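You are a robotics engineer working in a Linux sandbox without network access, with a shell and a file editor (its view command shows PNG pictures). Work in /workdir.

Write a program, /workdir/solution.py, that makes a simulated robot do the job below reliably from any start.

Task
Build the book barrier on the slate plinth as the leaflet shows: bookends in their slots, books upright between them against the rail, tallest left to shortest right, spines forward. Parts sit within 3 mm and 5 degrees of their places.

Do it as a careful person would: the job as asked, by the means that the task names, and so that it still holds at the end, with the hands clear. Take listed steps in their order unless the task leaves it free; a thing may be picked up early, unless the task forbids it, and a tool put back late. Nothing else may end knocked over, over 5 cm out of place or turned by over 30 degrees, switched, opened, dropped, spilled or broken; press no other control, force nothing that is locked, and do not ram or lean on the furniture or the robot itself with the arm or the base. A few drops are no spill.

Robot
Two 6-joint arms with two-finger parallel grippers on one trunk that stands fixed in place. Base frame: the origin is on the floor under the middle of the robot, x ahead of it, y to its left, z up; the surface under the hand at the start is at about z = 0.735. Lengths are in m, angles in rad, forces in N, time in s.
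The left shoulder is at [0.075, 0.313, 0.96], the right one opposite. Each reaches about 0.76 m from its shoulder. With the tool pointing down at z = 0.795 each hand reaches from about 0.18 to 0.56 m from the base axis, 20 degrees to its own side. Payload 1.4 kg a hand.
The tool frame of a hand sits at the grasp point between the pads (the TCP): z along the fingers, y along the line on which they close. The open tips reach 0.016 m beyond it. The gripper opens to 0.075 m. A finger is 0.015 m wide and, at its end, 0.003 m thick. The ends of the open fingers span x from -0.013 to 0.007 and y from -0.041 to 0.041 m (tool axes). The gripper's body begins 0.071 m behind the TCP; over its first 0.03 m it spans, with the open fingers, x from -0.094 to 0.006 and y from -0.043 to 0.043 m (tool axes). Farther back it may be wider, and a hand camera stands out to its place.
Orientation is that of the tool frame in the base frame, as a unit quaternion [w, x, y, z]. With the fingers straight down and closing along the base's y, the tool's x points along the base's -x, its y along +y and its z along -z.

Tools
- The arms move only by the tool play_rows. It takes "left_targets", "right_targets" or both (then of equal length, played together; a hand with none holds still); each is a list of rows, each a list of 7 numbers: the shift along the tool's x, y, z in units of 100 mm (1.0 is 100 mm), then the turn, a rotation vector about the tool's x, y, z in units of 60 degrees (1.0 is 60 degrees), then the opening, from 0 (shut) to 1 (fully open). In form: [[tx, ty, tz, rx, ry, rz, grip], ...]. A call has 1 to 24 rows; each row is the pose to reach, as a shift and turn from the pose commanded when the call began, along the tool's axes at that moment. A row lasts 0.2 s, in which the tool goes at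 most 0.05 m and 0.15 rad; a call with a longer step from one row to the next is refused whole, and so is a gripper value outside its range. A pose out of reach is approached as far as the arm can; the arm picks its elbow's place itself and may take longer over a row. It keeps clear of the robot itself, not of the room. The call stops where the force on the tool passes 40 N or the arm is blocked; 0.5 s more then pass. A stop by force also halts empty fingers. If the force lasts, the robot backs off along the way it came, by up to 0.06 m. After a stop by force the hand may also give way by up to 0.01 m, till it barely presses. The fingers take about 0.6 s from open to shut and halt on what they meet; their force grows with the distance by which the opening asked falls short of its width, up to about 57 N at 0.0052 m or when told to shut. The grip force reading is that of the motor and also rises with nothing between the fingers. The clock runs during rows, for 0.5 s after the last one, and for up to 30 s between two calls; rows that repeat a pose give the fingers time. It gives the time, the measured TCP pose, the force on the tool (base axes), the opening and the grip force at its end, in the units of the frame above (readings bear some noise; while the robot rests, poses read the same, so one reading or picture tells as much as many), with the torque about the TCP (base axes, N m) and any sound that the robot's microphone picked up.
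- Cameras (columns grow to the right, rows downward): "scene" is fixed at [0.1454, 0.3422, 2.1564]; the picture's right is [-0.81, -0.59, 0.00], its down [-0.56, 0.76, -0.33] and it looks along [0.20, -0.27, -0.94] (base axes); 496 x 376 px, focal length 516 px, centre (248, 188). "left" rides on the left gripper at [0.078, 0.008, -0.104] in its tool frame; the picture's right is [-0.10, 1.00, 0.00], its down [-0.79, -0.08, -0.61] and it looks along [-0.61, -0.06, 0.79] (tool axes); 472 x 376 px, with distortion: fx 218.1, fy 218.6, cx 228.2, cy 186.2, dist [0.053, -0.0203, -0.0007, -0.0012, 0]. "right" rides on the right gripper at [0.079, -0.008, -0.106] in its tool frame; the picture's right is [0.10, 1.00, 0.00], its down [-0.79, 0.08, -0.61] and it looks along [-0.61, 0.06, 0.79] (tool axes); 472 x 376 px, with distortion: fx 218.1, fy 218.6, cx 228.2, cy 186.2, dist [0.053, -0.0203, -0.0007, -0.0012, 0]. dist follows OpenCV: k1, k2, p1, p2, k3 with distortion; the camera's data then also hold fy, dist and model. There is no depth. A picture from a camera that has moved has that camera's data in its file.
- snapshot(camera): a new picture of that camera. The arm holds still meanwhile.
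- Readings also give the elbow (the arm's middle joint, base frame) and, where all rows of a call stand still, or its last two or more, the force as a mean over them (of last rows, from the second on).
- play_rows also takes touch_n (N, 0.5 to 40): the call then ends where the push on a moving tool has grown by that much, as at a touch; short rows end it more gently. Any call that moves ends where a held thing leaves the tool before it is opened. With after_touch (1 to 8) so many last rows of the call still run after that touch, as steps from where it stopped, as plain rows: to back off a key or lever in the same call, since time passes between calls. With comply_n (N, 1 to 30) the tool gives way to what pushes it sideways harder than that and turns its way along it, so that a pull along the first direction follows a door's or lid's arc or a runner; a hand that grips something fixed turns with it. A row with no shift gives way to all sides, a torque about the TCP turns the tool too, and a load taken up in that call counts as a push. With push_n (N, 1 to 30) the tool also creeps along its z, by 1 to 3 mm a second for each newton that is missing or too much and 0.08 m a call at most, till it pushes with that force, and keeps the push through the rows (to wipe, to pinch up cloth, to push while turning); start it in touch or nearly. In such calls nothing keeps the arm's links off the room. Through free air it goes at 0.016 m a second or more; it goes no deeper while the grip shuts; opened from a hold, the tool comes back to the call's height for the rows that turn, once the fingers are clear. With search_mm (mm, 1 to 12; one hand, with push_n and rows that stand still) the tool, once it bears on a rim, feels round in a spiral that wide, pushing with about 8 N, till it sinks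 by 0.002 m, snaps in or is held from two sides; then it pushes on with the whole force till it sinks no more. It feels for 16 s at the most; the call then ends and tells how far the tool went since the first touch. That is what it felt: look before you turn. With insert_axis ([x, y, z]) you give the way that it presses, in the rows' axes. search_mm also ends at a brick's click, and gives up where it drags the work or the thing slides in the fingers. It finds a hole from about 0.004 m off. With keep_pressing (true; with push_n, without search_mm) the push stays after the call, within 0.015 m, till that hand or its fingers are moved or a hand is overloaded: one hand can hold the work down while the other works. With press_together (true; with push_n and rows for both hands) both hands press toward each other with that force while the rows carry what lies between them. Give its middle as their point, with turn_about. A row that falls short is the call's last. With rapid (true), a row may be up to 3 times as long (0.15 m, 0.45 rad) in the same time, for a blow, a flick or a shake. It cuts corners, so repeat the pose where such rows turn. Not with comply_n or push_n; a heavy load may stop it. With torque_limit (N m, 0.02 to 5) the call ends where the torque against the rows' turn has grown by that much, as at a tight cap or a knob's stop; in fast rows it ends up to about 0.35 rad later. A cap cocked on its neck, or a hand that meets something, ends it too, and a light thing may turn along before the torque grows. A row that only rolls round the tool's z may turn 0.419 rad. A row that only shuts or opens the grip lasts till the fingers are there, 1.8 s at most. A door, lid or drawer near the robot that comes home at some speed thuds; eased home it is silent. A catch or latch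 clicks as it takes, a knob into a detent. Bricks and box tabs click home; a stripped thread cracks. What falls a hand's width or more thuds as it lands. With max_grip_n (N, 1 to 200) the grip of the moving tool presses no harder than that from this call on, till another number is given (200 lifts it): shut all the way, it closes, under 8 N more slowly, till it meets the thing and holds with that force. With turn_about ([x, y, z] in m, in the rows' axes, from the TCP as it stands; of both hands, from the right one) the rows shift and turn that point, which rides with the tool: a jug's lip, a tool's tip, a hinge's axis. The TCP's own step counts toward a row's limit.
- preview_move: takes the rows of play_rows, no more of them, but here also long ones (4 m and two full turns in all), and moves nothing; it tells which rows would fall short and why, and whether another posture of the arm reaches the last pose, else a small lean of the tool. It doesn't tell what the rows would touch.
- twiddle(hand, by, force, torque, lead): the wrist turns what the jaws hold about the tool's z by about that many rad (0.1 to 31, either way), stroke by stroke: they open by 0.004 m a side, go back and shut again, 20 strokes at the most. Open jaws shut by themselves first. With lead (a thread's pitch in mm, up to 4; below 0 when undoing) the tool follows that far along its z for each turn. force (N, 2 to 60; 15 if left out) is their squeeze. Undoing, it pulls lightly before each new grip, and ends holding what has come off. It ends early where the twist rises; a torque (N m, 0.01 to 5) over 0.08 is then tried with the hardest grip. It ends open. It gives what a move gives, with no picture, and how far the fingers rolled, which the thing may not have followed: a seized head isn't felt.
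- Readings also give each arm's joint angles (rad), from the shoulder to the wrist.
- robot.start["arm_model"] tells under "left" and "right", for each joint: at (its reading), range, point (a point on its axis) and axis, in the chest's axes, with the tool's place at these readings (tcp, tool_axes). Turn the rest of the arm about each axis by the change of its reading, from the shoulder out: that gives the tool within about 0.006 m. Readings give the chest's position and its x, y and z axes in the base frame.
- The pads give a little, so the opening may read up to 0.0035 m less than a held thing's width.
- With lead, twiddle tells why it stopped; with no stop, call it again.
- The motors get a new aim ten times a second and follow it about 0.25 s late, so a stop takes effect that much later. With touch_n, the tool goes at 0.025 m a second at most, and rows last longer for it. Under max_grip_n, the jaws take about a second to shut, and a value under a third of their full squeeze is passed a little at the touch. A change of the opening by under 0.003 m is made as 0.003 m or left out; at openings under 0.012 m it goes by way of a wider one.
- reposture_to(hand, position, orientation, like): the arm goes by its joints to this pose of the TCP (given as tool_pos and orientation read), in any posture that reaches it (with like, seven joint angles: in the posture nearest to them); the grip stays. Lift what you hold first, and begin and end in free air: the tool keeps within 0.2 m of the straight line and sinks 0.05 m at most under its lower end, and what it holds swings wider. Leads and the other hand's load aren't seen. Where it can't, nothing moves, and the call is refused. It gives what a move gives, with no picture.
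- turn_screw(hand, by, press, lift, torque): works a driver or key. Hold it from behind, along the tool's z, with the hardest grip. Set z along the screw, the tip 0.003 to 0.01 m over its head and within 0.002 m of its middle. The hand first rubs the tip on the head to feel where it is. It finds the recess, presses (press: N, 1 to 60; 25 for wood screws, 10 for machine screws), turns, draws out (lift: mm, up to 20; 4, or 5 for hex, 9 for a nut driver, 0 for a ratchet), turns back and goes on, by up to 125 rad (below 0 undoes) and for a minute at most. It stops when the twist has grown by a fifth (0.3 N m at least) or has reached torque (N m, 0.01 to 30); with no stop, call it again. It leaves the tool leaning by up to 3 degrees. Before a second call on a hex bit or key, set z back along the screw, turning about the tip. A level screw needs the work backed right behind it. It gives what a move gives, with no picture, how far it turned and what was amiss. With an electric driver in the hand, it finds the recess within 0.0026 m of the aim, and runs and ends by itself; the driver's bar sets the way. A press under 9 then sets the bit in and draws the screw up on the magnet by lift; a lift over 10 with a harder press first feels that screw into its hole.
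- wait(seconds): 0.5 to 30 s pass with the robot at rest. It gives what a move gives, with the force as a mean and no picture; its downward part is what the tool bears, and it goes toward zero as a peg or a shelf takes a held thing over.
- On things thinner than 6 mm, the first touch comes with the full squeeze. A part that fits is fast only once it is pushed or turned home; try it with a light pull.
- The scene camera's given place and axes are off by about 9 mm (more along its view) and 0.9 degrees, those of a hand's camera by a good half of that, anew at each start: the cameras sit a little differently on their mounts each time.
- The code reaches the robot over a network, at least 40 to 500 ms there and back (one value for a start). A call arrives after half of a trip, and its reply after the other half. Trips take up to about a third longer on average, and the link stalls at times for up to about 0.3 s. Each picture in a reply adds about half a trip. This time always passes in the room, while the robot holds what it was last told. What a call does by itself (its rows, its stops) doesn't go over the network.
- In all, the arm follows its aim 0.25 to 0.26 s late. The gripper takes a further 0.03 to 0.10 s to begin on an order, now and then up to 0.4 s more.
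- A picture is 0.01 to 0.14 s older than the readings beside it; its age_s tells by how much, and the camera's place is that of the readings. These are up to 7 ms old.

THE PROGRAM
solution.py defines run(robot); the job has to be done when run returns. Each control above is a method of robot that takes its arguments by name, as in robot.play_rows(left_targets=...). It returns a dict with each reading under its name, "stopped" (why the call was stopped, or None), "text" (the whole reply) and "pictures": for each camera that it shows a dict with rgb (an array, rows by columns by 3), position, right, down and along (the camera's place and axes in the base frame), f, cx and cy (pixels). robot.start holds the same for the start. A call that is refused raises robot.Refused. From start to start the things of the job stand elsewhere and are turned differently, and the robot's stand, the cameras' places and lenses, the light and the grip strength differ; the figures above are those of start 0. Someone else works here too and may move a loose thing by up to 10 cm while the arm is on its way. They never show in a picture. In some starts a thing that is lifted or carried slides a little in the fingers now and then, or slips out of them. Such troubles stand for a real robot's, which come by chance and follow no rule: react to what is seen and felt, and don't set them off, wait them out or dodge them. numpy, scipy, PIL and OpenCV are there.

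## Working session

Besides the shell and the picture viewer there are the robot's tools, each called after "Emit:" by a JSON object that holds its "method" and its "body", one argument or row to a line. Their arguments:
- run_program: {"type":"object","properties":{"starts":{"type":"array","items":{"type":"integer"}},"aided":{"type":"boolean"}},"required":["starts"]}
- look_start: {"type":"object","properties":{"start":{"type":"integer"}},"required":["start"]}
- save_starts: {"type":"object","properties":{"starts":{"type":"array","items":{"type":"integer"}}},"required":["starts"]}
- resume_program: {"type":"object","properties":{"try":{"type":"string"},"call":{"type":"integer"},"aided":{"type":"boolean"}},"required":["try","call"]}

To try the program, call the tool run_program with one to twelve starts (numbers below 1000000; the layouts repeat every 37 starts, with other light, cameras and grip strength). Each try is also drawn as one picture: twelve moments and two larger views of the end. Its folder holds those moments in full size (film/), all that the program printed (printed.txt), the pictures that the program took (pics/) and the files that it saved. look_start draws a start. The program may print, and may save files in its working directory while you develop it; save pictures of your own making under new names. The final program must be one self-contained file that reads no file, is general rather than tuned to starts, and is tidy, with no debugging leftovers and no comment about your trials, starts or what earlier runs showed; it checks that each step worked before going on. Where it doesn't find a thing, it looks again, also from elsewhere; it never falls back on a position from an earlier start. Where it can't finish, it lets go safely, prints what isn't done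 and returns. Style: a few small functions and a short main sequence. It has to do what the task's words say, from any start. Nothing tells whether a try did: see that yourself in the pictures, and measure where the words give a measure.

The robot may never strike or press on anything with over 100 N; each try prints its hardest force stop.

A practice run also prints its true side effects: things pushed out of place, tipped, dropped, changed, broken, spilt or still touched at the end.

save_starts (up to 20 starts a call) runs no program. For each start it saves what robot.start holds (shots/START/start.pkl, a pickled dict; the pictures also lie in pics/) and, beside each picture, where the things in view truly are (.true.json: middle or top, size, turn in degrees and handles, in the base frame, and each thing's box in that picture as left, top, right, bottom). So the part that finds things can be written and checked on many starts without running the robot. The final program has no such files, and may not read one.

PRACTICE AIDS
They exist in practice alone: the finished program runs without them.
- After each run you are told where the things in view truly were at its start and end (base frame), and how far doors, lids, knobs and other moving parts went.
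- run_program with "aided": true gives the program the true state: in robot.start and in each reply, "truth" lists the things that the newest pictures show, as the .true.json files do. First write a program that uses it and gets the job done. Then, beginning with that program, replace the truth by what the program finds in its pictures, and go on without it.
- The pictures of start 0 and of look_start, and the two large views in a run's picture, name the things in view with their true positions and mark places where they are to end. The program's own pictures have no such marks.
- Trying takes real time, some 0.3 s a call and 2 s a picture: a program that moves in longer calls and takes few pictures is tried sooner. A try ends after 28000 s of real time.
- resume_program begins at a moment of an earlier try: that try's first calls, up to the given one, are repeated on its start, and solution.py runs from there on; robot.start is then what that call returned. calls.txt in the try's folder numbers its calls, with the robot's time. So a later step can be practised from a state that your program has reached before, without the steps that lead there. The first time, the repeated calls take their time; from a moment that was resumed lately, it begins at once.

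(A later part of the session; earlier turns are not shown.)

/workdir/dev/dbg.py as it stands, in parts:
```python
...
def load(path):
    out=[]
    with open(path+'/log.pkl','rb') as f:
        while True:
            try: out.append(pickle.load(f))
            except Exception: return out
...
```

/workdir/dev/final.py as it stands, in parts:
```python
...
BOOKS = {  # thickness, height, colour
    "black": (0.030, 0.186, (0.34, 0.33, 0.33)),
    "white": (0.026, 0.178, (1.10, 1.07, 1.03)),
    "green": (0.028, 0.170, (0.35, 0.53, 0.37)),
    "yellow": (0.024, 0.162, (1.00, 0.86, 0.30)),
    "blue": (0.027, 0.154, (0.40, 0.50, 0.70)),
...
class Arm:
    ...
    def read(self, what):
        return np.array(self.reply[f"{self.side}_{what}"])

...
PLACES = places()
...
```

```bash
cd /workdir && cat > dev/a8.py <<'EOF'
# y errors through the placing of each book: after set-down, before the last push, at the rail
import re,sys,glob,numpy as np
exec(open('/workdir/dev/final.py').read())
R=[]
for pat in sys.argv[1:]:
  for d in sorted(glob.glob(f'/workdir/runs/{pat}_start*')):
    L=open(d+'/notes.txt').read().splitlines()
    for i,l in enumerate(L):
        if not l.startswith('>> push_home'): continue
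        n=l.split()[2]; j=i
        while not L[j].strip().startswith(n+': est'): j-=1
        rows=[L[j]]; k=i+1
        while not L[k].startswith(('>>','==','!!')):
            if L[k].strip().startswith(n+': est'): rows.append(L[k])
            k+=1
        f=lambda s,key:np.array(s.split(key+' [')[1].split(']')[0].split(),float)
        y0=PLACES[n][1,3]*1000
        v=[(f(s,'est')[0],f(s,'est')[1]-y0,f(s,'rot')[2],f(s,'true')[1]-y0) for s in rows]
        if len(v)>=4 and L[k].startswith('=='): R.append((d[-7:],n,v[0],v[-2],v[-1],float(L[k].split('[')[1].split()[1])))
A=np.array([[*r[2],*r[3],*r[4],r[5]] for r in R])
p=lambda t,v:print(f'{t:34} mean {v.mean():5.2f} sd {v.std():.2f} min {v.min():5.1f} max {v.max():5.1f}')
print(len(A))
p('set down: est y',A[:,1]);p('set down: true y',A[:,3]);p('set down: est-true',A[:,1]-A[:,3]);p('set down: yaw',A[:,2])
p('before last: x',A[:,4]);p('before last: est y',A[:,5]);p('before last: true y',A[:,7]);p('before last: est-true',A[:,5]-A[:,7]);p('before last: yaw',A[:,6])
p('rail: est y',A[:,9]);p('rail: true y',A[:,11]);p('rail: est-true',A[:,9]-A[:,11]);p('rail: yaw',A[:,10]);p('snapped est-true',A[:,12]-A[:,11])
p('true drift in pushes',A[:,7]-A[:,3]);p('true drift last push',A[:,11]-A[:,7]);p('est drift in pushes',A[:,5]-A[:,1]);p('est drift last push',A[:,9]-A[:,5])
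print('corr last drift vs yaw before',np.polyfit(A[:,6],A[:,9]-A[:,5],1),' vs y before',np.polyfit(A[:,5],A[:,9]-A[:,5],1))
print('push drift vs yaw at set down',np.polyfit(A[:,2],A[:,5]-A[:,1],1),' vs y',np.polyfit(A[:,1],A[:,5]-A[:,1],1))
N=np.array([r[1] for r in R])
for n in BOOKS: m=N==n; print(f'{n:7}',' '.join(f'{t} {v[m].mean():5.2f}±{v[m].std():.2f}' for t,v in (('set',A[:,3]),('bias',A[:,1]-A[:,3]),('push',A[:,7]-A[:,3]),('last',A[:,11]-A[:,7]),('final',A[:,11]),('fbias',A[:,9]-A[:,11]))))
EOF
python dev/a8.py 026; python dev/a8.py 023 024 025
```

```text
88
set down: est y                    mean -0.24 sd 0.55 min  -1.5 max   0.9
set down: true y                   mean  0.03 sd 0.73 min  -1.9 max   2.0
set down: est-true                 mean -0.28 sd 0.59 min  -2.0 max   0.9
set down: yaw                      mean -0.24 sd 0.25 min  -1.0 max   0.6
before last: x                     mean -2.45 sd 1.20 min  -8.5 max  -0.1
before last: est y                 mean -0.60 sd 0.86 min  -3.0 max   1.5
before last: true y                mean -0.32 sd 0.88 min  -2.0 max   1.2
before last: est-true              mean -0.28 sd 0.46 min  -1.3 max   1.4
before last: yaw                   mean -0.15 sd 0.40 min  -1.4 max   0.7
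rail: est y                        mean -0.66 sd 0.76 min  -2.6 max   0.7
rail: true y                       mean -0.27 sd 0.92 min  -2.3 max   2.0
rail: est-true                     mean -0.39 sd 0.47 min  -1.3 max   0.8
rail: yaw                          mean -0.08 sd 0.41 min  -1.3 max   1.3
snapped est-true                   mean -0.33 sd 0.37 min  -1.3 max   0.5
true drift in pushes               mean -0.35 sd 0.50 min  -1.0 max   1.0
true drift last push               mean  0.05 sd 0.60 min  -1.0 max   1.0
est drift in pushes                mean -0.35 sd 0.70 min  -2.2 max   1.2
est drift last push                mean -0.07 sd 0.53 min  -1.7 max   1.2
corr last drift vs yaw before [0.56153305 0.0171845 ]  vs y before [-0.30143537 -0.24653652]
push drift vs yaw at set down [ 0.64094551 -0.19672676]  vs y [-0.07650186 -0.36982716]
black   set  0.25±0.66 bias -0.32±0.45 push -0.27±0.45 last -0.36±0.48 final -0.38±1.11 fbias -0.29±0.53
white   set  0.09±0.79 bias -0.38±0.50 push -0.55±0.50 last  0.36±0.48 final -0.09±0.90 fbias -0.42±0.51
green   set  0.20±0.43 bias -0.33±0.47 push  0.00±0.43 last -0.45±0.50 final -0.25±0.66 fbias -0.27±0.39
yellow  set  0.04±0.64 bias -0.45±0.59 push -0.27±0.45 last  0.45±0.50 final  0.22±0.72 fbias -0.69±0.45
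blue    set -0.17±0.75 bias  0.24±0.45 push -0.55±0.50 last  0.27±0.45 final -0.45±0.89 fbias -0.29±0.28
pink    set  0.16±0.77 bias -0.32±0.59 push -0.36±0.48 last -0.18±0.57 final -0.38±0.57 fbias -0.13±0.35
brown   set -0.18±1.03 bias -0.30±0.80 push -0.55±0.50 last  0.45±0.50 final -0.27±1.21 fbias -0.63±0.40
orange  set -0.12±0.39 bias -0.37±0.54 push -0.27±0.45 last -0.18±0.39 final -0.57±0.86 fbias -0.40±0.51
137
set down: est y                    mean -0.14 sd 0.53 min  -1.6 max   1.5
set down: true y                   mean  0.28 sd 0.63 min  -1.9 max   1.8
set down: est-true                 mean -0.41 sd 0.61 min  -2.1 max   1.0
set down: yaw                      mean -0.25 sd 0.32 min  -1.5 max   0.5
before last: x                     mean  1.50 sd 1.76 min  -3.7 max   5.1
before last: est y                 mean -0.13 sd 0.60 min  -2.4 max   1.7
before last: true y                mean -0.15 sd 0.85 min  -2.9 max   2.1
before last: est-true              mean  0.02 sd 0.91 min  -1.9 max   2.4
before last: yaw                   mean  0.34 sd 0.81 min  -1.3 max   2.3
rail: est y                        mean -0.12 sd 0.51 min  -2.5 max   1.3
rail: true y                       mean -0.12 sd 0.90 min  -2.9 max   2.1
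rail: est-true                     mean  0.00 sd 0.81 min  -2.0 max   2.4
rail: yaw                          mean  0.30 sd 0.80 min  -1.3 max   2.4
snapped est-true                   mean  0.00 sd 0.81 min  -2.0 max   2.4
true drift in pushes               mean -0.42 sd 0.60 min  -2.0 max   1.0
true drift last push               mean  0.03 sd 0.32 min  -1.0 max   1.0
est drift in pushes                mean  0.01 sd 0.74 min  -3.1 max   1.7
est drift last push                mean  0.01 sd 0.37 min  -1.3 max   0.8
corr last drift vs yaw before [-0.1974124   0.07869321]  vs y before [-0.33273534 -0.03082255]
push drift vs yaw at set down [-0.35716076 -0.08201692]  vs y [-0.83373953 -0.10735442]
black   set  0.24±0.68 bias -0.09±0.50 push -0.89±0.57 last  0.00±0.00 final -0.64±0.83 fbias  0.57±0.73
white   set  0.12±0.68 bias -0.20±0.47 push -0.35±0.59 last  0.00±0.00 final -0.24±0.94 fbias  0.10±0.74
green   set  0.32±0.47 bias -0.65±0.47 push -0.18±0.38 last -0.24±0.42 final -0.09±0.82 fbias -0.09±0.64
yellow  set  0.46±0.64 bias -0.74±0.65 push -0.06±0.42 last  0.24±0.42 final  0.64±0.64 fbias -0.51±0.40
blue    set  0.10±0.69 bias -0.09±0.50 push -0.53±0.70 last  0.00±0.00 final -0.43±1.09 fbias  0.28±1.07
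pink    set  0.15±0.59 bias -0.38±0.48 push -0.47±0.70 last  0.12±0.47 final -0.20±0.91 fbias  0.04±0.84
brown   set  0.35±0.59 bias -0.44±0.73 push -0.24±0.42 last  0.12±0.32 final  0.24±0.55 fbias -0.35±0.70
orange  set  0.46±0.55 bias -0.72±0.58 push -0.65±0.48 last  0.00±0.00 final -0.18±0.58 fbias -0.08±0.68
```

```bash
cd /workdir && cat >> dev/a8.py <<'EOF'
for r in R:
    if abs(r[4][3]-.3)>=1.8: print(r[0],f'{r[1]:7}',' | '.join('x %5.1f y %4.1f yaw %4.1f true %4.1f'%v for v in r[2:5]),'snapped',r[5])
EOF
python dev/a8.py 026 | tail -n +27 | cut -c1-170; python dev/a8.py 023 024 025 | tail -n +27 | cut -c1-170; awk '/>> set_down/{if(n)print c; c=0;n=1;s=1} />> let_go/{s=0} s&&/ look /{c++}' runs/026_start*/notes.txt | sort -n | uniq -c
```

```text
pink    set  0.16±0.77 bias -0.32±0.59 push -0.36±0.48 last -0.18±0.57 final -0.38±0.57 fbias -0.13±0.35
brown   set -0.18±1.03 bias -0.30±0.80 push -0.55±0.50 last  0.45±0.50 final -0.27±1.21 fbias -0.63±0.40
orange  set -0.12±0.39 bias -0.37±0.54 push -0.27±0.45 last -0.18±0.39 final -0.57±0.86 fbias -0.40±0.51
start16 black   x -29.0 y -0.4 yaw -0.0 true -0.2 | x  -0.3 y -1.2 yaw -0.2 true -1.2 | x  -0.1 y -1.9 yaw  0.1 true -2.2 snapped -2.0
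start23 blue    x -30.1 y -1.0 yaw -0.4 true -1.9 | x  -2.7 y -2.3 yaw  0.4 true -1.9 | x   0.2 y -2.1 yaw  0.2 true -1.9 snapped -2.2
start23 brown   x -30.7 y -0.8 yaw -0.7 true -1.0 | x  -3.3 y -2.7 yaw  0.5 true -2.0 | x  -0.2 y -2.1 yaw  0.1 true -2.0 snapped -2.2
start25 black   x -29.6 y -0.5 yaw  0.0 true -1.2 | x  -1.2 y -0.5 yaw -0.1 true -1.2 | x   0.0 y -1.4 yaw  0.4 true -2.2 snapped -1.7
start26 orange  x -29.8 y -0.6 yaw -0.2 true -0.3 | x  -2.1 y -0.9 yaw -0.0 true -1.3 | x   0.1 y -2.6 yaw  1.3 true -2.3 snapped -3.6
_start4 brown   x -29.8 y -0.3 yaw  0.1 true -1.0 | x  -1.9 y -2.5 yaw -0.1 true -2.0 | x  -0.2 y -2.3 yaw -0.2 true -2.0 snapped -2.2
pink    set  0.15±0.59 bias -0.38±0.48 push -0.47±0.70 last  0.12±0.47 final -0.20±0.91 fbias  0.04±0.84
brown   set  0.35±0.59 bias -0.44±0.73 push -0.24±0.42 last  0.12±0.32 final  0.24±0.55 fbias -0.35±0.70
orange  set  0.46±0.55 bias -0.72±0.58 push -0.65±0.48 last  0.00±0.00 final -0.18±0.58 fbias -0.08±0.68
start22 black   x -27.0 y -1.2 yaw -0.5 true -0.2 | x   2.4 y -0.2 yaw  1.9 true -2.2 | x   0.4 y -0.9 yaw  1.7 true -2.2 snapped -0.9
start22 green   x -26.9 y -1.6 yaw -1.0 true  0.2 | x   2.3 y -0.5 yaw  1.2 true -0.8 | x  -0.1 y -0.6 yaw  1.2 true -1.8 snapped -0.6
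start64 blue    x -30.5 y -0.9 yaw -0.0 true -1.9 | x   2.2 y -2.4 yaw  0.5 true -2.9 | x   0.0 y -2.5 yaw  0.5 true -2.9 snapped -2.5
start16 black   x -28.6 y -0.5 yaw  0.2 true -1.2 | x   0.5 y -0.2 yaw  1.7 true -2.2 | x  -0.2 y -0.7 yaw  1.6 true -2.2 snapped -0.7
start16 green   x -30.2 y -0.8 yaw -0.5 true  0.2 | x  -3.4 y  0.4 yaw  1.2 true -0.8 | x  -1.3 y -0.9 yaw  1.3 true -1.8 snapped -0.9
start18 blue    x -39.4 y -1.0 yaw -0.6 true -0.9 | x   0.9 y  0.4 yaw  2.2 true -1.9 | x   0.1 y  0.3 yaw  2.2 true -1.9 snapped 0.3
start20 blue    x -30.6 y  0.2 yaw -0.7 true  0.1 | x  -2.0 y  0.5 yaw  2.3 true -1.9 | x  -0.5 y  0.5 yaw  2.4 true -1.9 snapped 0.5
start21 white   x -31.8 y -0.2 yaw -0.4 true -1.0 | x   2.6 y -0.7 yaw  1.2 true -2.0 | x   0.2 y -0.6 yaw  1.0 true -2.0 snapped -0.6
_start4 blue    x -27.6 y  0.9 yaw  0.4 true  1.1 | x   2.7 y  0.2 yaw -0.9 true  2.1 | x   5.4 y  0.1 yaw -1.1 true  2.1 snapped 0.1
     42 1
     34 2
      9 3
      1 4
      1 5
```

```bash
cd /workdir && awk '/>> set_down blue/,/== done blue/' runs/026_start23/notes.txt | grep -v "look\|imprint" | cut -c1-130;  awk '/>> set_down black/,/== done black/' runs/026_start25/notes.txt | grep -v "look\|imprint" | cut -c1-130
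```

```text
>> set_down blue
#244 l at [340.8  37.2 885. ] err [-0.2 -0.2 -1.5] [ 0.3 -0.   0.2] F [ 0.  -1.1 -2.4] g 0.0266
#245 l at [340.9  42.4 876.9] err [-0.1 -1.1  0.5] [ 0.1 -0.2  0.2] F [-0.1 -1.1 -3. ] g 0.0266
#246 l at [340.3  42.2 876.1] err [-0.7 -1.3  1.7] [ 0.2  0.1 -0.2] F [-0.7 -0.8  2.1] g 0.0266
      off blue [-29.7  -0.7  -0.1   0.   -0.1  -0.1]
      blue: est [-29.9 -17.9 100.9] rot [ 0.  -0.1 -0.1]  true [-31. -19. 101.] yaw -1.0 tilt 0  diff [ 1.1  1.1 -0.1]
>> let_go blue
#248 l at [338.7  40.7 876. ] err [-0.9 -0.5 -0.2] [ 0.  0. -0.] F [ 0.7  0.6 -0.4] g 0.0266
#249 l at [338.8  40.8 876. ]  F [0.  1.  0.5] g 0.0426
#250 l at [307.4  40.  879.7] err [ 1.  -1.5 -0.3] [-0.1  0.2 -0.4] F [ 0.8 -0.3 -0.4] g 0.0426
      off blue [-30.1  -1.    0.    0.    0.   -0.4]
      blue: est [-30.1 -18.1 101. ] rot [ 0.   0.  -0.4]  true [-31. -19. 101.] yaw -1.0 tilt 0  diff [0.9 0.9 0. ]
>> push_home blue
#252 l at [307.4  41.6 879.3]  F [ 0.2  0.  -0.8] g 0.0118
#253 l at [313.   40.6 877.9] err [ 0.  -1.4  1.9] [-0.2 -0.2  0.2] F [-0.1  0.3  0.7] g 0.0118
#254 l at [313.3  41.6 876.9] err [ 0.4 -0.5  0.9] [-0.2 -0.2  0.2] F [ 0.2 -0.1  0.1] g 0.0118
#255 l at [327.3  41.5 877. ] err [ 0.3 -0.3  1. ] [-0.3 -0.4  0.3] F [-1.2  0.5  0.4] g 0.0118
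      off blue [-19.7  -2.1   0.    0.    0.    0.3]
      blue: est [-19.7 -19.2 101. ] rot [0.  0.  0.3]  true [-21. -19. 101.] yaw 0.0 tilt 0  diff [ 1.3 -0.2  0. ]
#257 l at [335.1  43.5 877.3] err [ 0.1 -0.2  1.3] [-0.3 -0.5  0.3] F [-1.7  0.   0.8] g 0.0118
      off blue [-9.7 -2.4  0.   0.  -0.   0.5]
      blue: est [ -9.7 -19.5 101. ] rot [ 0.  -0.   0.5]  true [-12. -19. 101.] yaw 0.0 tilt 0  diff [ 2.3 -0.5  0. ]
#259 l at [342.3  44.8 878. ] err [0.3 0.1 2. ] [-0.3 -0.5  0.1] F [-1.4  0.8  0.3] g 0.0118
      off blue [-2.7 -2.3  0.   0.   0.   0.4]
      blue: est [ -2.7 -19.4 101. ] rot [0.  0.  0.4]  true [ -4. -19. 101.] yaw 0.0 tilt 0  diff [ 1.3 -0.4  0. ]
#261 l at [346.8  44.4 874.1] err [-4.2 -0.4 -1.9] [-0.   0.4 -0.2] F [-2.9  0.1 -0.5] g 0.0118
#262 l at [316.8  39.5 884.2] err [ 0.  -0.  -1.8] [0.1 0.4 0.1] F [-0.5  0.3 -0.6] g 0.0118
      off blue [ 0.2 -2.1  0.   0.   0.   0.2]
      blue: est [  0.2 -19.2 101. ] rot [0.  0.  0.2]  true [ -2. -19. 101.] yaw 0.0 tilt 0  diff [ 2.2 -0.2  0. ]
== done blue [ 0.1 -2.2  0.   0.   0.   0. ] cpu 104 wall 750
>> set_down black
#82 r at [330.7 150.6 888.6] err [ 0.2 -1.6  1.5] [-0.   0.1  0.2] F [ 0.1 -1.2 -3.2] g 0.0296
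#83 r at [330.9 157.1 878.9] err [ 0.5 -1.1  1.8] [-0.   0.1  0.2] F [ 1.1  1.1 -4. ] g 0.0296
#84 r at [330.6 157.  877. ] err [ 0.1 -1.2  1.9] [0.  0.3 0.1] F [0.8 0.8 2. ] g 0.0296
      off black [-29.7  -0.3   0.2   0.   -0.2   0.2]
      black: est [-30.   93.9 117.2] rot [ 0.  -0.2  0.2]  true [-32.  94. 117.] yaw -1.0 tilt 1  diff [ 2.  -0.1  0.2]
>> let_go black
#86 r at [331.3 156.2 877.3] err [ 0.5 -0.3 -0.1] [ 0.  0. -0.] F [ 0.4 -1.1  0.1] g 0.0296
#87 r at [331.3 155.9 877.3]  F [ 0.   0.2 -0.3] g 0.0456
#88 r at [298.1 156.1 876.2] err [ 0.9  0.3 -3.8] [-0.3  0.2  0. ] F [0.3 0.4 1.3] g 0.0456
#89 r at [296.4 154.8 877.1] err [-0.8 -0.9 -2.9] [-0.6  0.4  0. ] F [ 0.7  0.8 -0.1] g 0.0456
#90 r at [296.9 155.8 880. ] err [-0.3  0.  -0. ] [ 0.2 -0.3  0. ] F [0.  1.8 1. ] g 0.0456
      off black [-29.6  -0.5   0.    0.    0.    0. ]
      black: est [-29.6  93.7 117. ] rot [0. 0. 0.]  true [-31.  93. 117.] yaw -1.0 tilt 0  diff [1.4 0.7 0. ]
>> push_home black
#92 r at [296.7 155.2 881.2]  F [-0.2  1.  -0.5] g 0.012
#93 r at [301.  155.7 878.9] err [-1.8 -0.5  2.9] [ 0.2 -0.2  0.1] F [-0.8 -1.4  0.5] g 0.012
#94 r at [302.7 156.3 876.4] err [-0.2  0.2  0.4] [ 0.3 -0.  -0. ] F [-0.6 -0.9  0.4] g 0.012
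#95 r at [319.4 156.  878.1] err [ 2.9 -1.1  2.1] [ 0.3 -0.4 -0.5] F [-1.4 -0.6  0.6] g 0.012
      off black [-18.3  -1.    0.    0.    0.    0.2]
      black: est [-18.3  93.2 117. ] rot [0.  0.  0.2]  true [-20.  93. 117.] yaw 0.0 tilt 0  diff [1.7 0.2 0. ]
#97 r at [327.  157.6 878.9] err [ 2.6 -0.5  2.9] [ 0.3 -0.5 -0.7] F [-1.2  0.1 -0.5] g 0.012
      off black [-9.5 -0.5  0.   0.   0.   0. ]
      black: est [ -9.5  93.7 117. ] rot [0. 0. 0.]  true [ -9.  93. 117.] yaw -1.0 tilt 0  diff [-0.5  0.7  0. ]
#99 r at [333.5 157.3 879.3] err [ 2.  -1.3  3.3] [ 0.1 -0.5 -0.6] F [-2.4 -0.8 -0.1] g 0.012
      off black [-1.2 -0.5  0.   0.   0.  -0.1]
      black: est [ -1.2  93.7 117. ] rot [ 0.   0.  -0.1]  true [ -3.  93. 117.] yaw -1.0 tilt 0  diff [1.8 0.7 0. ]
#101 r at [335.8 159.2 876.4] err [-4.7  0.3  0.4] [-0.2  0.4  0.2] F [-3.9 -1.6 -0.2] g 0.012
#102 r at [306.7 156.6 883.1] err [ 0.9  0.2 -2.9] [-0.1  0.2 -0. ] F [0.8 0.7 0.4] g 0.012
      off black [ 0.  -1.4  0.   0.   0.   0.4]
      black: est [  0.   92.8 117. ] rot [0.  0.  0.4]  true [ -2.  92. 117.] yaw 0.0 tilt 0  diff [2.  0.8 0. ]
== done black [ 0.  -1.7  0.   0.   0.   0.1] cpu 58 wall 384
```

```bash
cd /workdir && cat > dev/a9.py <<'EOF'
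# est and true y / yaw at each stage of placing a book, by arm
import re,sys,glob,numpy as np
from collections import defaultdict
exec(open('/workdir/dev/final.py').read())
S=defaultdict(list)
f=lambda s,key:np.array(s.split(key+' [')[1].split(']')[0].split(),float)
for pat in sys.argv[1:]:
  for d in sorted(glob.glob(f'/workdir/runs/{pat}_start*')):
    L=open(d+'/notes.txt').read().splitlines()
    for i,l in enumerate(L):
        if not l.startswith('>> push_home'): continue
        n=l.split()[2]; pre=[s for s in L[max(0,i-25):i] if s.strip().startswith(n+': est')][-2:]; k=i+1; rows=[]
        while not L[k].startswith(('>>','==','!!')):
            if L[k].strip().startswith(n+': est'): rows.append(L[k])
            k+=1
        if len(rows)<3 or len(pre)<2: continue
        y0=PLACES[n][1,3]*1000; arm='left' if n in('white','yellow','blue','brown') else 'right'
        for st,s in zip(('0 in hand','1 released','2 first push','3 before last','4 rail'),(*pre,rows[0],rows[-2],rows[-1])):
            S[arm,st].append((f(s,'est')[1]-y0,f(s,'true')[1]-y0-0.3,f(s,'rot')[2],float(s.split('yaw')[1].split()[0]),f(s,'rot')[0]))
for k in sorted(S):
    v=np.array(S[k]); print(f'{k[0]:5} {k[1]:13}',len(v),' '.join(f'{t} {m:5.2f}±{s:.2f}' for t,m,s in zip(('est y','true y','est yaw','true yaw','roll'),v.mean(0),v.std(0))),'ydiff sd %.2f'%(v[:,0]-v[:,1]).std())
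EOF
python dev/a9.py 026; python dev/a9.py 023 024 025; python - <<'EOF'
import json,glob
for f in sorted(glob.glob('/workdir/shots/*/pics/*scene*.true.json'))[:3]:
    d=json.load(open(f)); d=d if isinstance(d,list) else list(d.values())[0]
    print([t for t in d if 'plinth' in t['name'] or 'black' in t['name']])
EOF
```

```text
left  0 in hand     44 est y  0.06±0.52 true y -0.20±0.88 est yaw -0.09±0.13 true yaw -0.41±0.61 roll -0.09±0.15 ydiff sd 0.66
left  1 released    44 est y -0.28±0.55 true y -0.36±0.82 est yaw -0.36±0.21 true yaw -0.39±0.57 roll  0.00±0.00 ydiff sd 0.66
left  2 first push  44 est y -0.65±0.77 true y -0.65±0.96 est yaw -0.19±0.34 true yaw  0.00±0.00 roll  0.00±0.00 ydiff sd 0.44
left  3 before last 44 est y -0.99±0.89 true y -0.83±0.94 est yaw -0.02±0.44 true yaw  0.11±0.32 roll  0.00±0.00 ydiff sd 0.37
left  4 rail        44 est y -0.65±0.84 true y -0.45±0.98 est yaw -0.21±0.43 true yaw  0.00±0.00 roll  0.00±0.00 ydiff sd 0.45
right 0 in hand     44 est y  0.04±0.48 true y  0.01±0.51 est yaw  0.05±0.15 true yaw -0.32±0.51 roll -0.07±0.13 ydiff sd 0.40
right 1 released    44 est y -0.21±0.54 true y -0.17±0.60 est yaw -0.12±0.23 true yaw -0.30±0.50 roll  0.00±0.00 ydiff sd 0.52
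right 2 first push  44 est y -0.37±0.61 true y -0.40±0.75 est yaw -0.06±0.33 true yaw -0.02±0.15 roll  0.00±0.00 ydiff sd 0.47
right 3 before last 44 est y -0.20±0.62 true y -0.40±0.75 est yaw -0.28±0.31 true yaw -0.57±0.50 roll  0.00±0.00 ydiff sd 0.47
right 4 rail        44 est y -0.67±0.66 true y -0.70±0.84 est yaw  0.05±0.35 true yaw  0.02±0.15 roll  0.00±0.00 ydiff sd 0.46
left  0 in hand     68 est y  0.15±0.45 true y -0.03±0.61 est yaw -0.11±0.15 true yaw -0.37±0.59 roll -0.06±0.14 ydiff sd 0.54
left  1 released    68 est y -0.11±0.49 true y -0.04±0.67 est yaw -0.38±0.26 true yaw -0.35±0.59 roll  0.00±0.00 ydiff sd 0.65
left  2 first push  68 est y -0.05±0.71 true y -0.37±0.85 est yaw  0.11±0.32 true yaw -0.03±0.17 roll  0.00±0.00 ydiff sd 0.43
left  3 before last 68 est y -0.22±0.63 true y -0.34±0.91 est yaw  0.06±0.76 true yaw  0.00±0.00 roll  0.00±0.00 ydiff sd 0.91
left  4 rail        68 est y -0.07±0.55 true y -0.25±0.93 est yaw  0.03±0.76 true yaw -0.01±0.12 roll  0.00±0.00 ydiff sd 0.83
right 0 in hand     73 est y  0.07±0.57 true y  0.12±0.59 est yaw  0.01±0.33 true yaw -0.23±0.59 roll -0.11±0.14 ydiff sd 0.50
right 1 released    73 est y -0.20±0.60 true y -0.06±0.63 est yaw -0.13±0.37 true yaw -0.25±0.57 roll  0.00±0.00 ydiff sd 0.59
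right 2 first push  73 est y -0.50±0.59 true y -0.20±0.91 est yaw -0.33±0.45 true yaw -0.08±0.27 roll  0.00±0.00 ydiff sd 0.58
right 3 before last 73 est y  0.14±1.31 true y -0.61±0.83 est yaw  0.59±0.75 true yaw -0.03±0.16 roll  0.00±0.00 ydiff sd 1.72
right 4 rail        73 est y  0.04±1.28 true y -0.64±0.86 est yaw  0.53±0.74 true yaw -0.03±0.16 roll  0.00±0.00 ydiff sd 1.69Traceback (most recent call last):
  File "<stdin>", line 4, in <module>
TypeError: 'float' object is not iterable
```

```bash
cd /workdir && cat > dev/a10.py <<'EOF'
# true minus est yaw of the held book, by stage
import re,sys,glob,numpy as np
from collections import defaultdict
S=defaultdict(list)
f=lambda s,key:np.array(s.split(key+' [')[1].split(']')[0].split(),float)
for pat in sys.argv[1:]:
  for d in sorted(glob.glob(f'/workdir/runs/{pat}_start*')):
    L=open(d+'/notes.txt').read().splitlines(); st=None; seq=defaultdict(list)
    for l in L:
        if l.startswith('>> '): st=l.split()[1]; n=l.split()[-1]
        if ': est' in l and l.strip().startswith(n) and st in('inspect','grip_book','pick_up','bring','set_down','let_go') and n!='bookend':
            seq[n].append((st,f(l,'rot')[2],float(l.split('yaw')[1].split()[0]),float(l.split('tilt')[1].split()[0]),f(l,'diff')[1],f(l,'rot')[1]))
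    for n,v in seq.items():
        arm='left' if n in('white','yellow','blue','brown') else 'right'
        g=lambda s:[x for x in v if x[0]==s]
        if not g('let_go'): continue
        for name,x in (('0 inspect',g('inspect')[-1]),('1 before grip',g('grip_book')[-1]),('2 gripped',g('pick_up')[-2]),('3 lifted',g('pick_up')[-1]),('4 high',g('bring')[0]),('5 brought',g('bring')[-1]),('6 first hop',g('set_down')[0]),('7 last hop',g('set_down')[-1]),('8 released',g('let_go')[-1])):
            S[name,arm].append((x[1],x[2],x[2]-x[1],x[4]))
        S['z',d[-7:]].append((n,g('bring')[-1][2]-g('bring')[-1][1],g('let_go')[-1][2]))
for k in sorted(S):
    if k[0]=='z': print(k[1],' '.join(f'{n[:3]} {a:4.1f}/{b:2.0f}' for n,a,b in S[k])); continue
    v=np.array(S[k]); print(f'{k[0]:14} {k[1]:5}',len(v),' '.join(f'{t} {m:5.2f}±{s:.2f}' for t,m,s in zip(('est yaw','true yaw','true-est','ydiff'),v.mean(0),v.std(0))))
EOF
python dev/a10.py 026
```

```text
0 inspect      left  44 est yaw -0.18±0.45 true yaw  0.00±0.00 true-est  0.18±0.45 ydiff  0.79±0.43
0 inspect      right 44 est yaw -0.19±0.34 true yaw  0.02±0.15 true-est  0.21±0.34 ydiff -0.73±0.53
1 before grip  left  44 est yaw  0.00±0.39 true yaw  0.00±0.00 true-est -0.00±0.39 ydiff  1.16±0.46
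1 before grip  right 44 est yaw -0.22±0.33 true yaw  0.02±0.15 true-est  0.24±0.33 ydiff -0.88±0.57
2 gripped      left  44 est yaw  0.03±0.55 true yaw -0.07±0.25 true-est -0.10±0.63 ydiff  0.98±0.89
2 gripped      right 44 est yaw -0.02±0.44 true yaw -0.09±0.42 true-est -0.07±0.60 ydiff -0.52±0.80
3 lifted       left  44 est yaw  0.09±0.59 true yaw -0.07±0.25 true-est -0.16±0.65 ydiff  1.04±0.98
3 lifted       right 44 est yaw -0.03±0.46 true yaw -0.11±0.38 true-est -0.08±0.57 ydiff -0.53±0.80
4 high         left  44 est yaw  0.06±0.57 true yaw -0.09±0.29 true-est -0.15±0.65 ydiff  0.76±0.93
4 high         right 44 est yaw  0.14±0.47 true yaw -0.11±0.44 true-est -0.25±0.58 ydiff  0.22±0.85
5 brought      left  44 est yaw -0.09±0.15 true yaw -0.27±0.65 true-est -0.19±0.67 ydiff -0.07±0.55
5 brought      right 44 est yaw  0.23±0.16 true yaw  0.02±0.54 true-est -0.20±0.53 ydiff -0.00±0.57
6 first hop    left  44 est yaw -0.18±0.15 true yaw -0.50±0.66 true-est -0.32±0.67 ydiff  0.09±0.69
6 first hop    right 44 est yaw  0.05±0.14 true yaw -0.25±0.48 true-est -0.30±0.51 ydiff -0.21±0.44
7 last hop     left  44 est yaw -0.09±0.13 true yaw -0.41±0.61 true-est -0.32±0.61 ydiff -0.05±0.66
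7 last hop     right 44 est yaw  0.05±0.15 true yaw -0.32±0.51 true-est -0.37±0.53 ydiff -0.27±0.40
8 released     left  44 est yaw -0.36±0.21 true yaw -0.39±0.57 true-est -0.02±0.63 ydiff -0.22±0.66
8 released     right 44 est yaw -0.12±0.23 true yaw -0.30±0.50 true-est -0.18±0.53 ydiff -0.33±0.52
_start4 bro -1.1/-1 bla -0.2/ 0 whi -0.7/ 0 gre  0.0/ 0 yel  0.1/ 0 blu -0.9/-1 pin -0.4/-1 ora -0.5/ 0
start12 bro  0.0/ 0 bla -0.2/ 0 whi  0.0/ 0 gre -0.1/ 0 yel  0.1/ 0 blu -1.9/-1 pin -1.2/-1 ora -0.3/-1
start16 bro  1.0/ 0 bla -1.1/-1 whi  0.0/ 0 gre  1.0/ 0 yel  0.1/ 0 blu  0.2/ 0 pin -0.4/ 0 ora -0.3/ 0
start18 bro -0.1/-1 bla  0.0/ 0 whi  0.0/ 0 gre  0.1/ 0 yel  0.1/-1 blu  0.0/-1 pin -0.3/ 0 ora -1.3/-1
start22 bro -0.1/ 0 pin -0.5/ 0 bla -0.3/-1 whi -0.9/-1 gre -0.4/ 0 yel  0.1/ 0 blu -1.0/-1 ora -0.2/-1
start23 bro -1.0/-1 pin -0.3/-1 bla -0.2/ 0 whi  0.0/-1 gre -0.2/ 0 yel  0.0/ 0 blu -1.0/-1 ora -0.4/ 0
start24 whi  0.2/ 0 bla  0.1/ 0 gre  0.8/ 1 yel  0.1/ 0 blu -0.8/-1 pin  0.6/ 0 bro -0.5/-1 ora  0.6/ 0
start25 whi  0.4/ 0 bla -1.0/-1 gre  0.0/ 0 yel  0.4/ 0 blu -0.8/-1 pin -1.2/-1 bro -0.8/-1 ora -0.3/-1
start26 bro  0.9/ 0 bla -1.0/-1 whi  0.2/ 0 gre  0.8/ 0 yel  1.4/ 1 blu -1.1/-1 pin  0.7/ 0 ora -0.3/-1
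start28 bro  0.2/ 0 bla -0.3/ 0 whi  0.0/ 0 gre -0.3/ 0 yel  1.1/ 1 blu  0.0/-1 pin  0.1/ 0 ora -0.5/-1
start30 whi -1.1/-1 bla -0.2/ 0 bro  0.1/ 0 gre -0.1/ 0 yel -0.1/ 0 blu -1.0/-1 pin -0.3/ 0 ora  0.6/ 0
```

```bash
cd /workdir && cat >> dev/a10.py <<'EOF'
print()
for arm in ('left','right'):
    b0=np.array(S['1 before grip',arm])[:,0]; h=np.array(S['2 gripped',arm])[:,0]; i0=np.array(S['0 inspect',arm])[:,0]
    for st in ('5 brought','7 last hop'):
        y=np.array(S[st,arm])[:,2]
        for nm,X in (('h-b0',[h-b0]),('h',[h]),('h,b0,i0',[h,b0,i0])):
            A=np.c_[np.transpose(X),np.ones(len(y))]; c=np.linalg.lstsq(A,y,rcond=None)[0]
            print(arm,st,nm,c.round(2),'sd %.2f -> %.2f'%(y.std(),(y-A@c).std()))
EOF
python dev/a10.py 023 024 025 026 | tail -12
```

```text
left 5 brought h-b0 [-1.17 -0.15] sd 0.64 -> 0.47
left 5 brought h [-0.92 -0.17] sd 0.64 -> 0.42
left 5 brought h,b0,i0 [-1.14  0.46 -0.   -0.16] sd 0.64 -> 0.40
left 7 last hop h-b0 [-1.11 -0.26] sd 0.61 -> 0.46
left 7 last hop h [-0.9  -0.27] sd 0.61 -> 0.38
left 7 last hop h,b0,i0 [-1.07  0.32  0.02 -0.26] sd 0.61 -> 0.37
right 5 brought h-b0 [-0.83 -0.09] sd 0.55 -> 0.47
right 5 brought h [-0.69 -0.25] sd 0.55 -> 0.44
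right 5 brought h,b0,i0 [-0.9   0.42 -0.02 -0.18] sd 0.55 -> 0.43
right 7 last hop h-b0 [-0.83 -0.19] sd 0.56 -> 0.48
right 7 last hop h [-0.71 -0.35] sd 0.56 -> 0.45
right 7 last hop h,b0,i0 [-0.93  0.65 -0.31 -0.29] sd 0.56 -> 0.44
```

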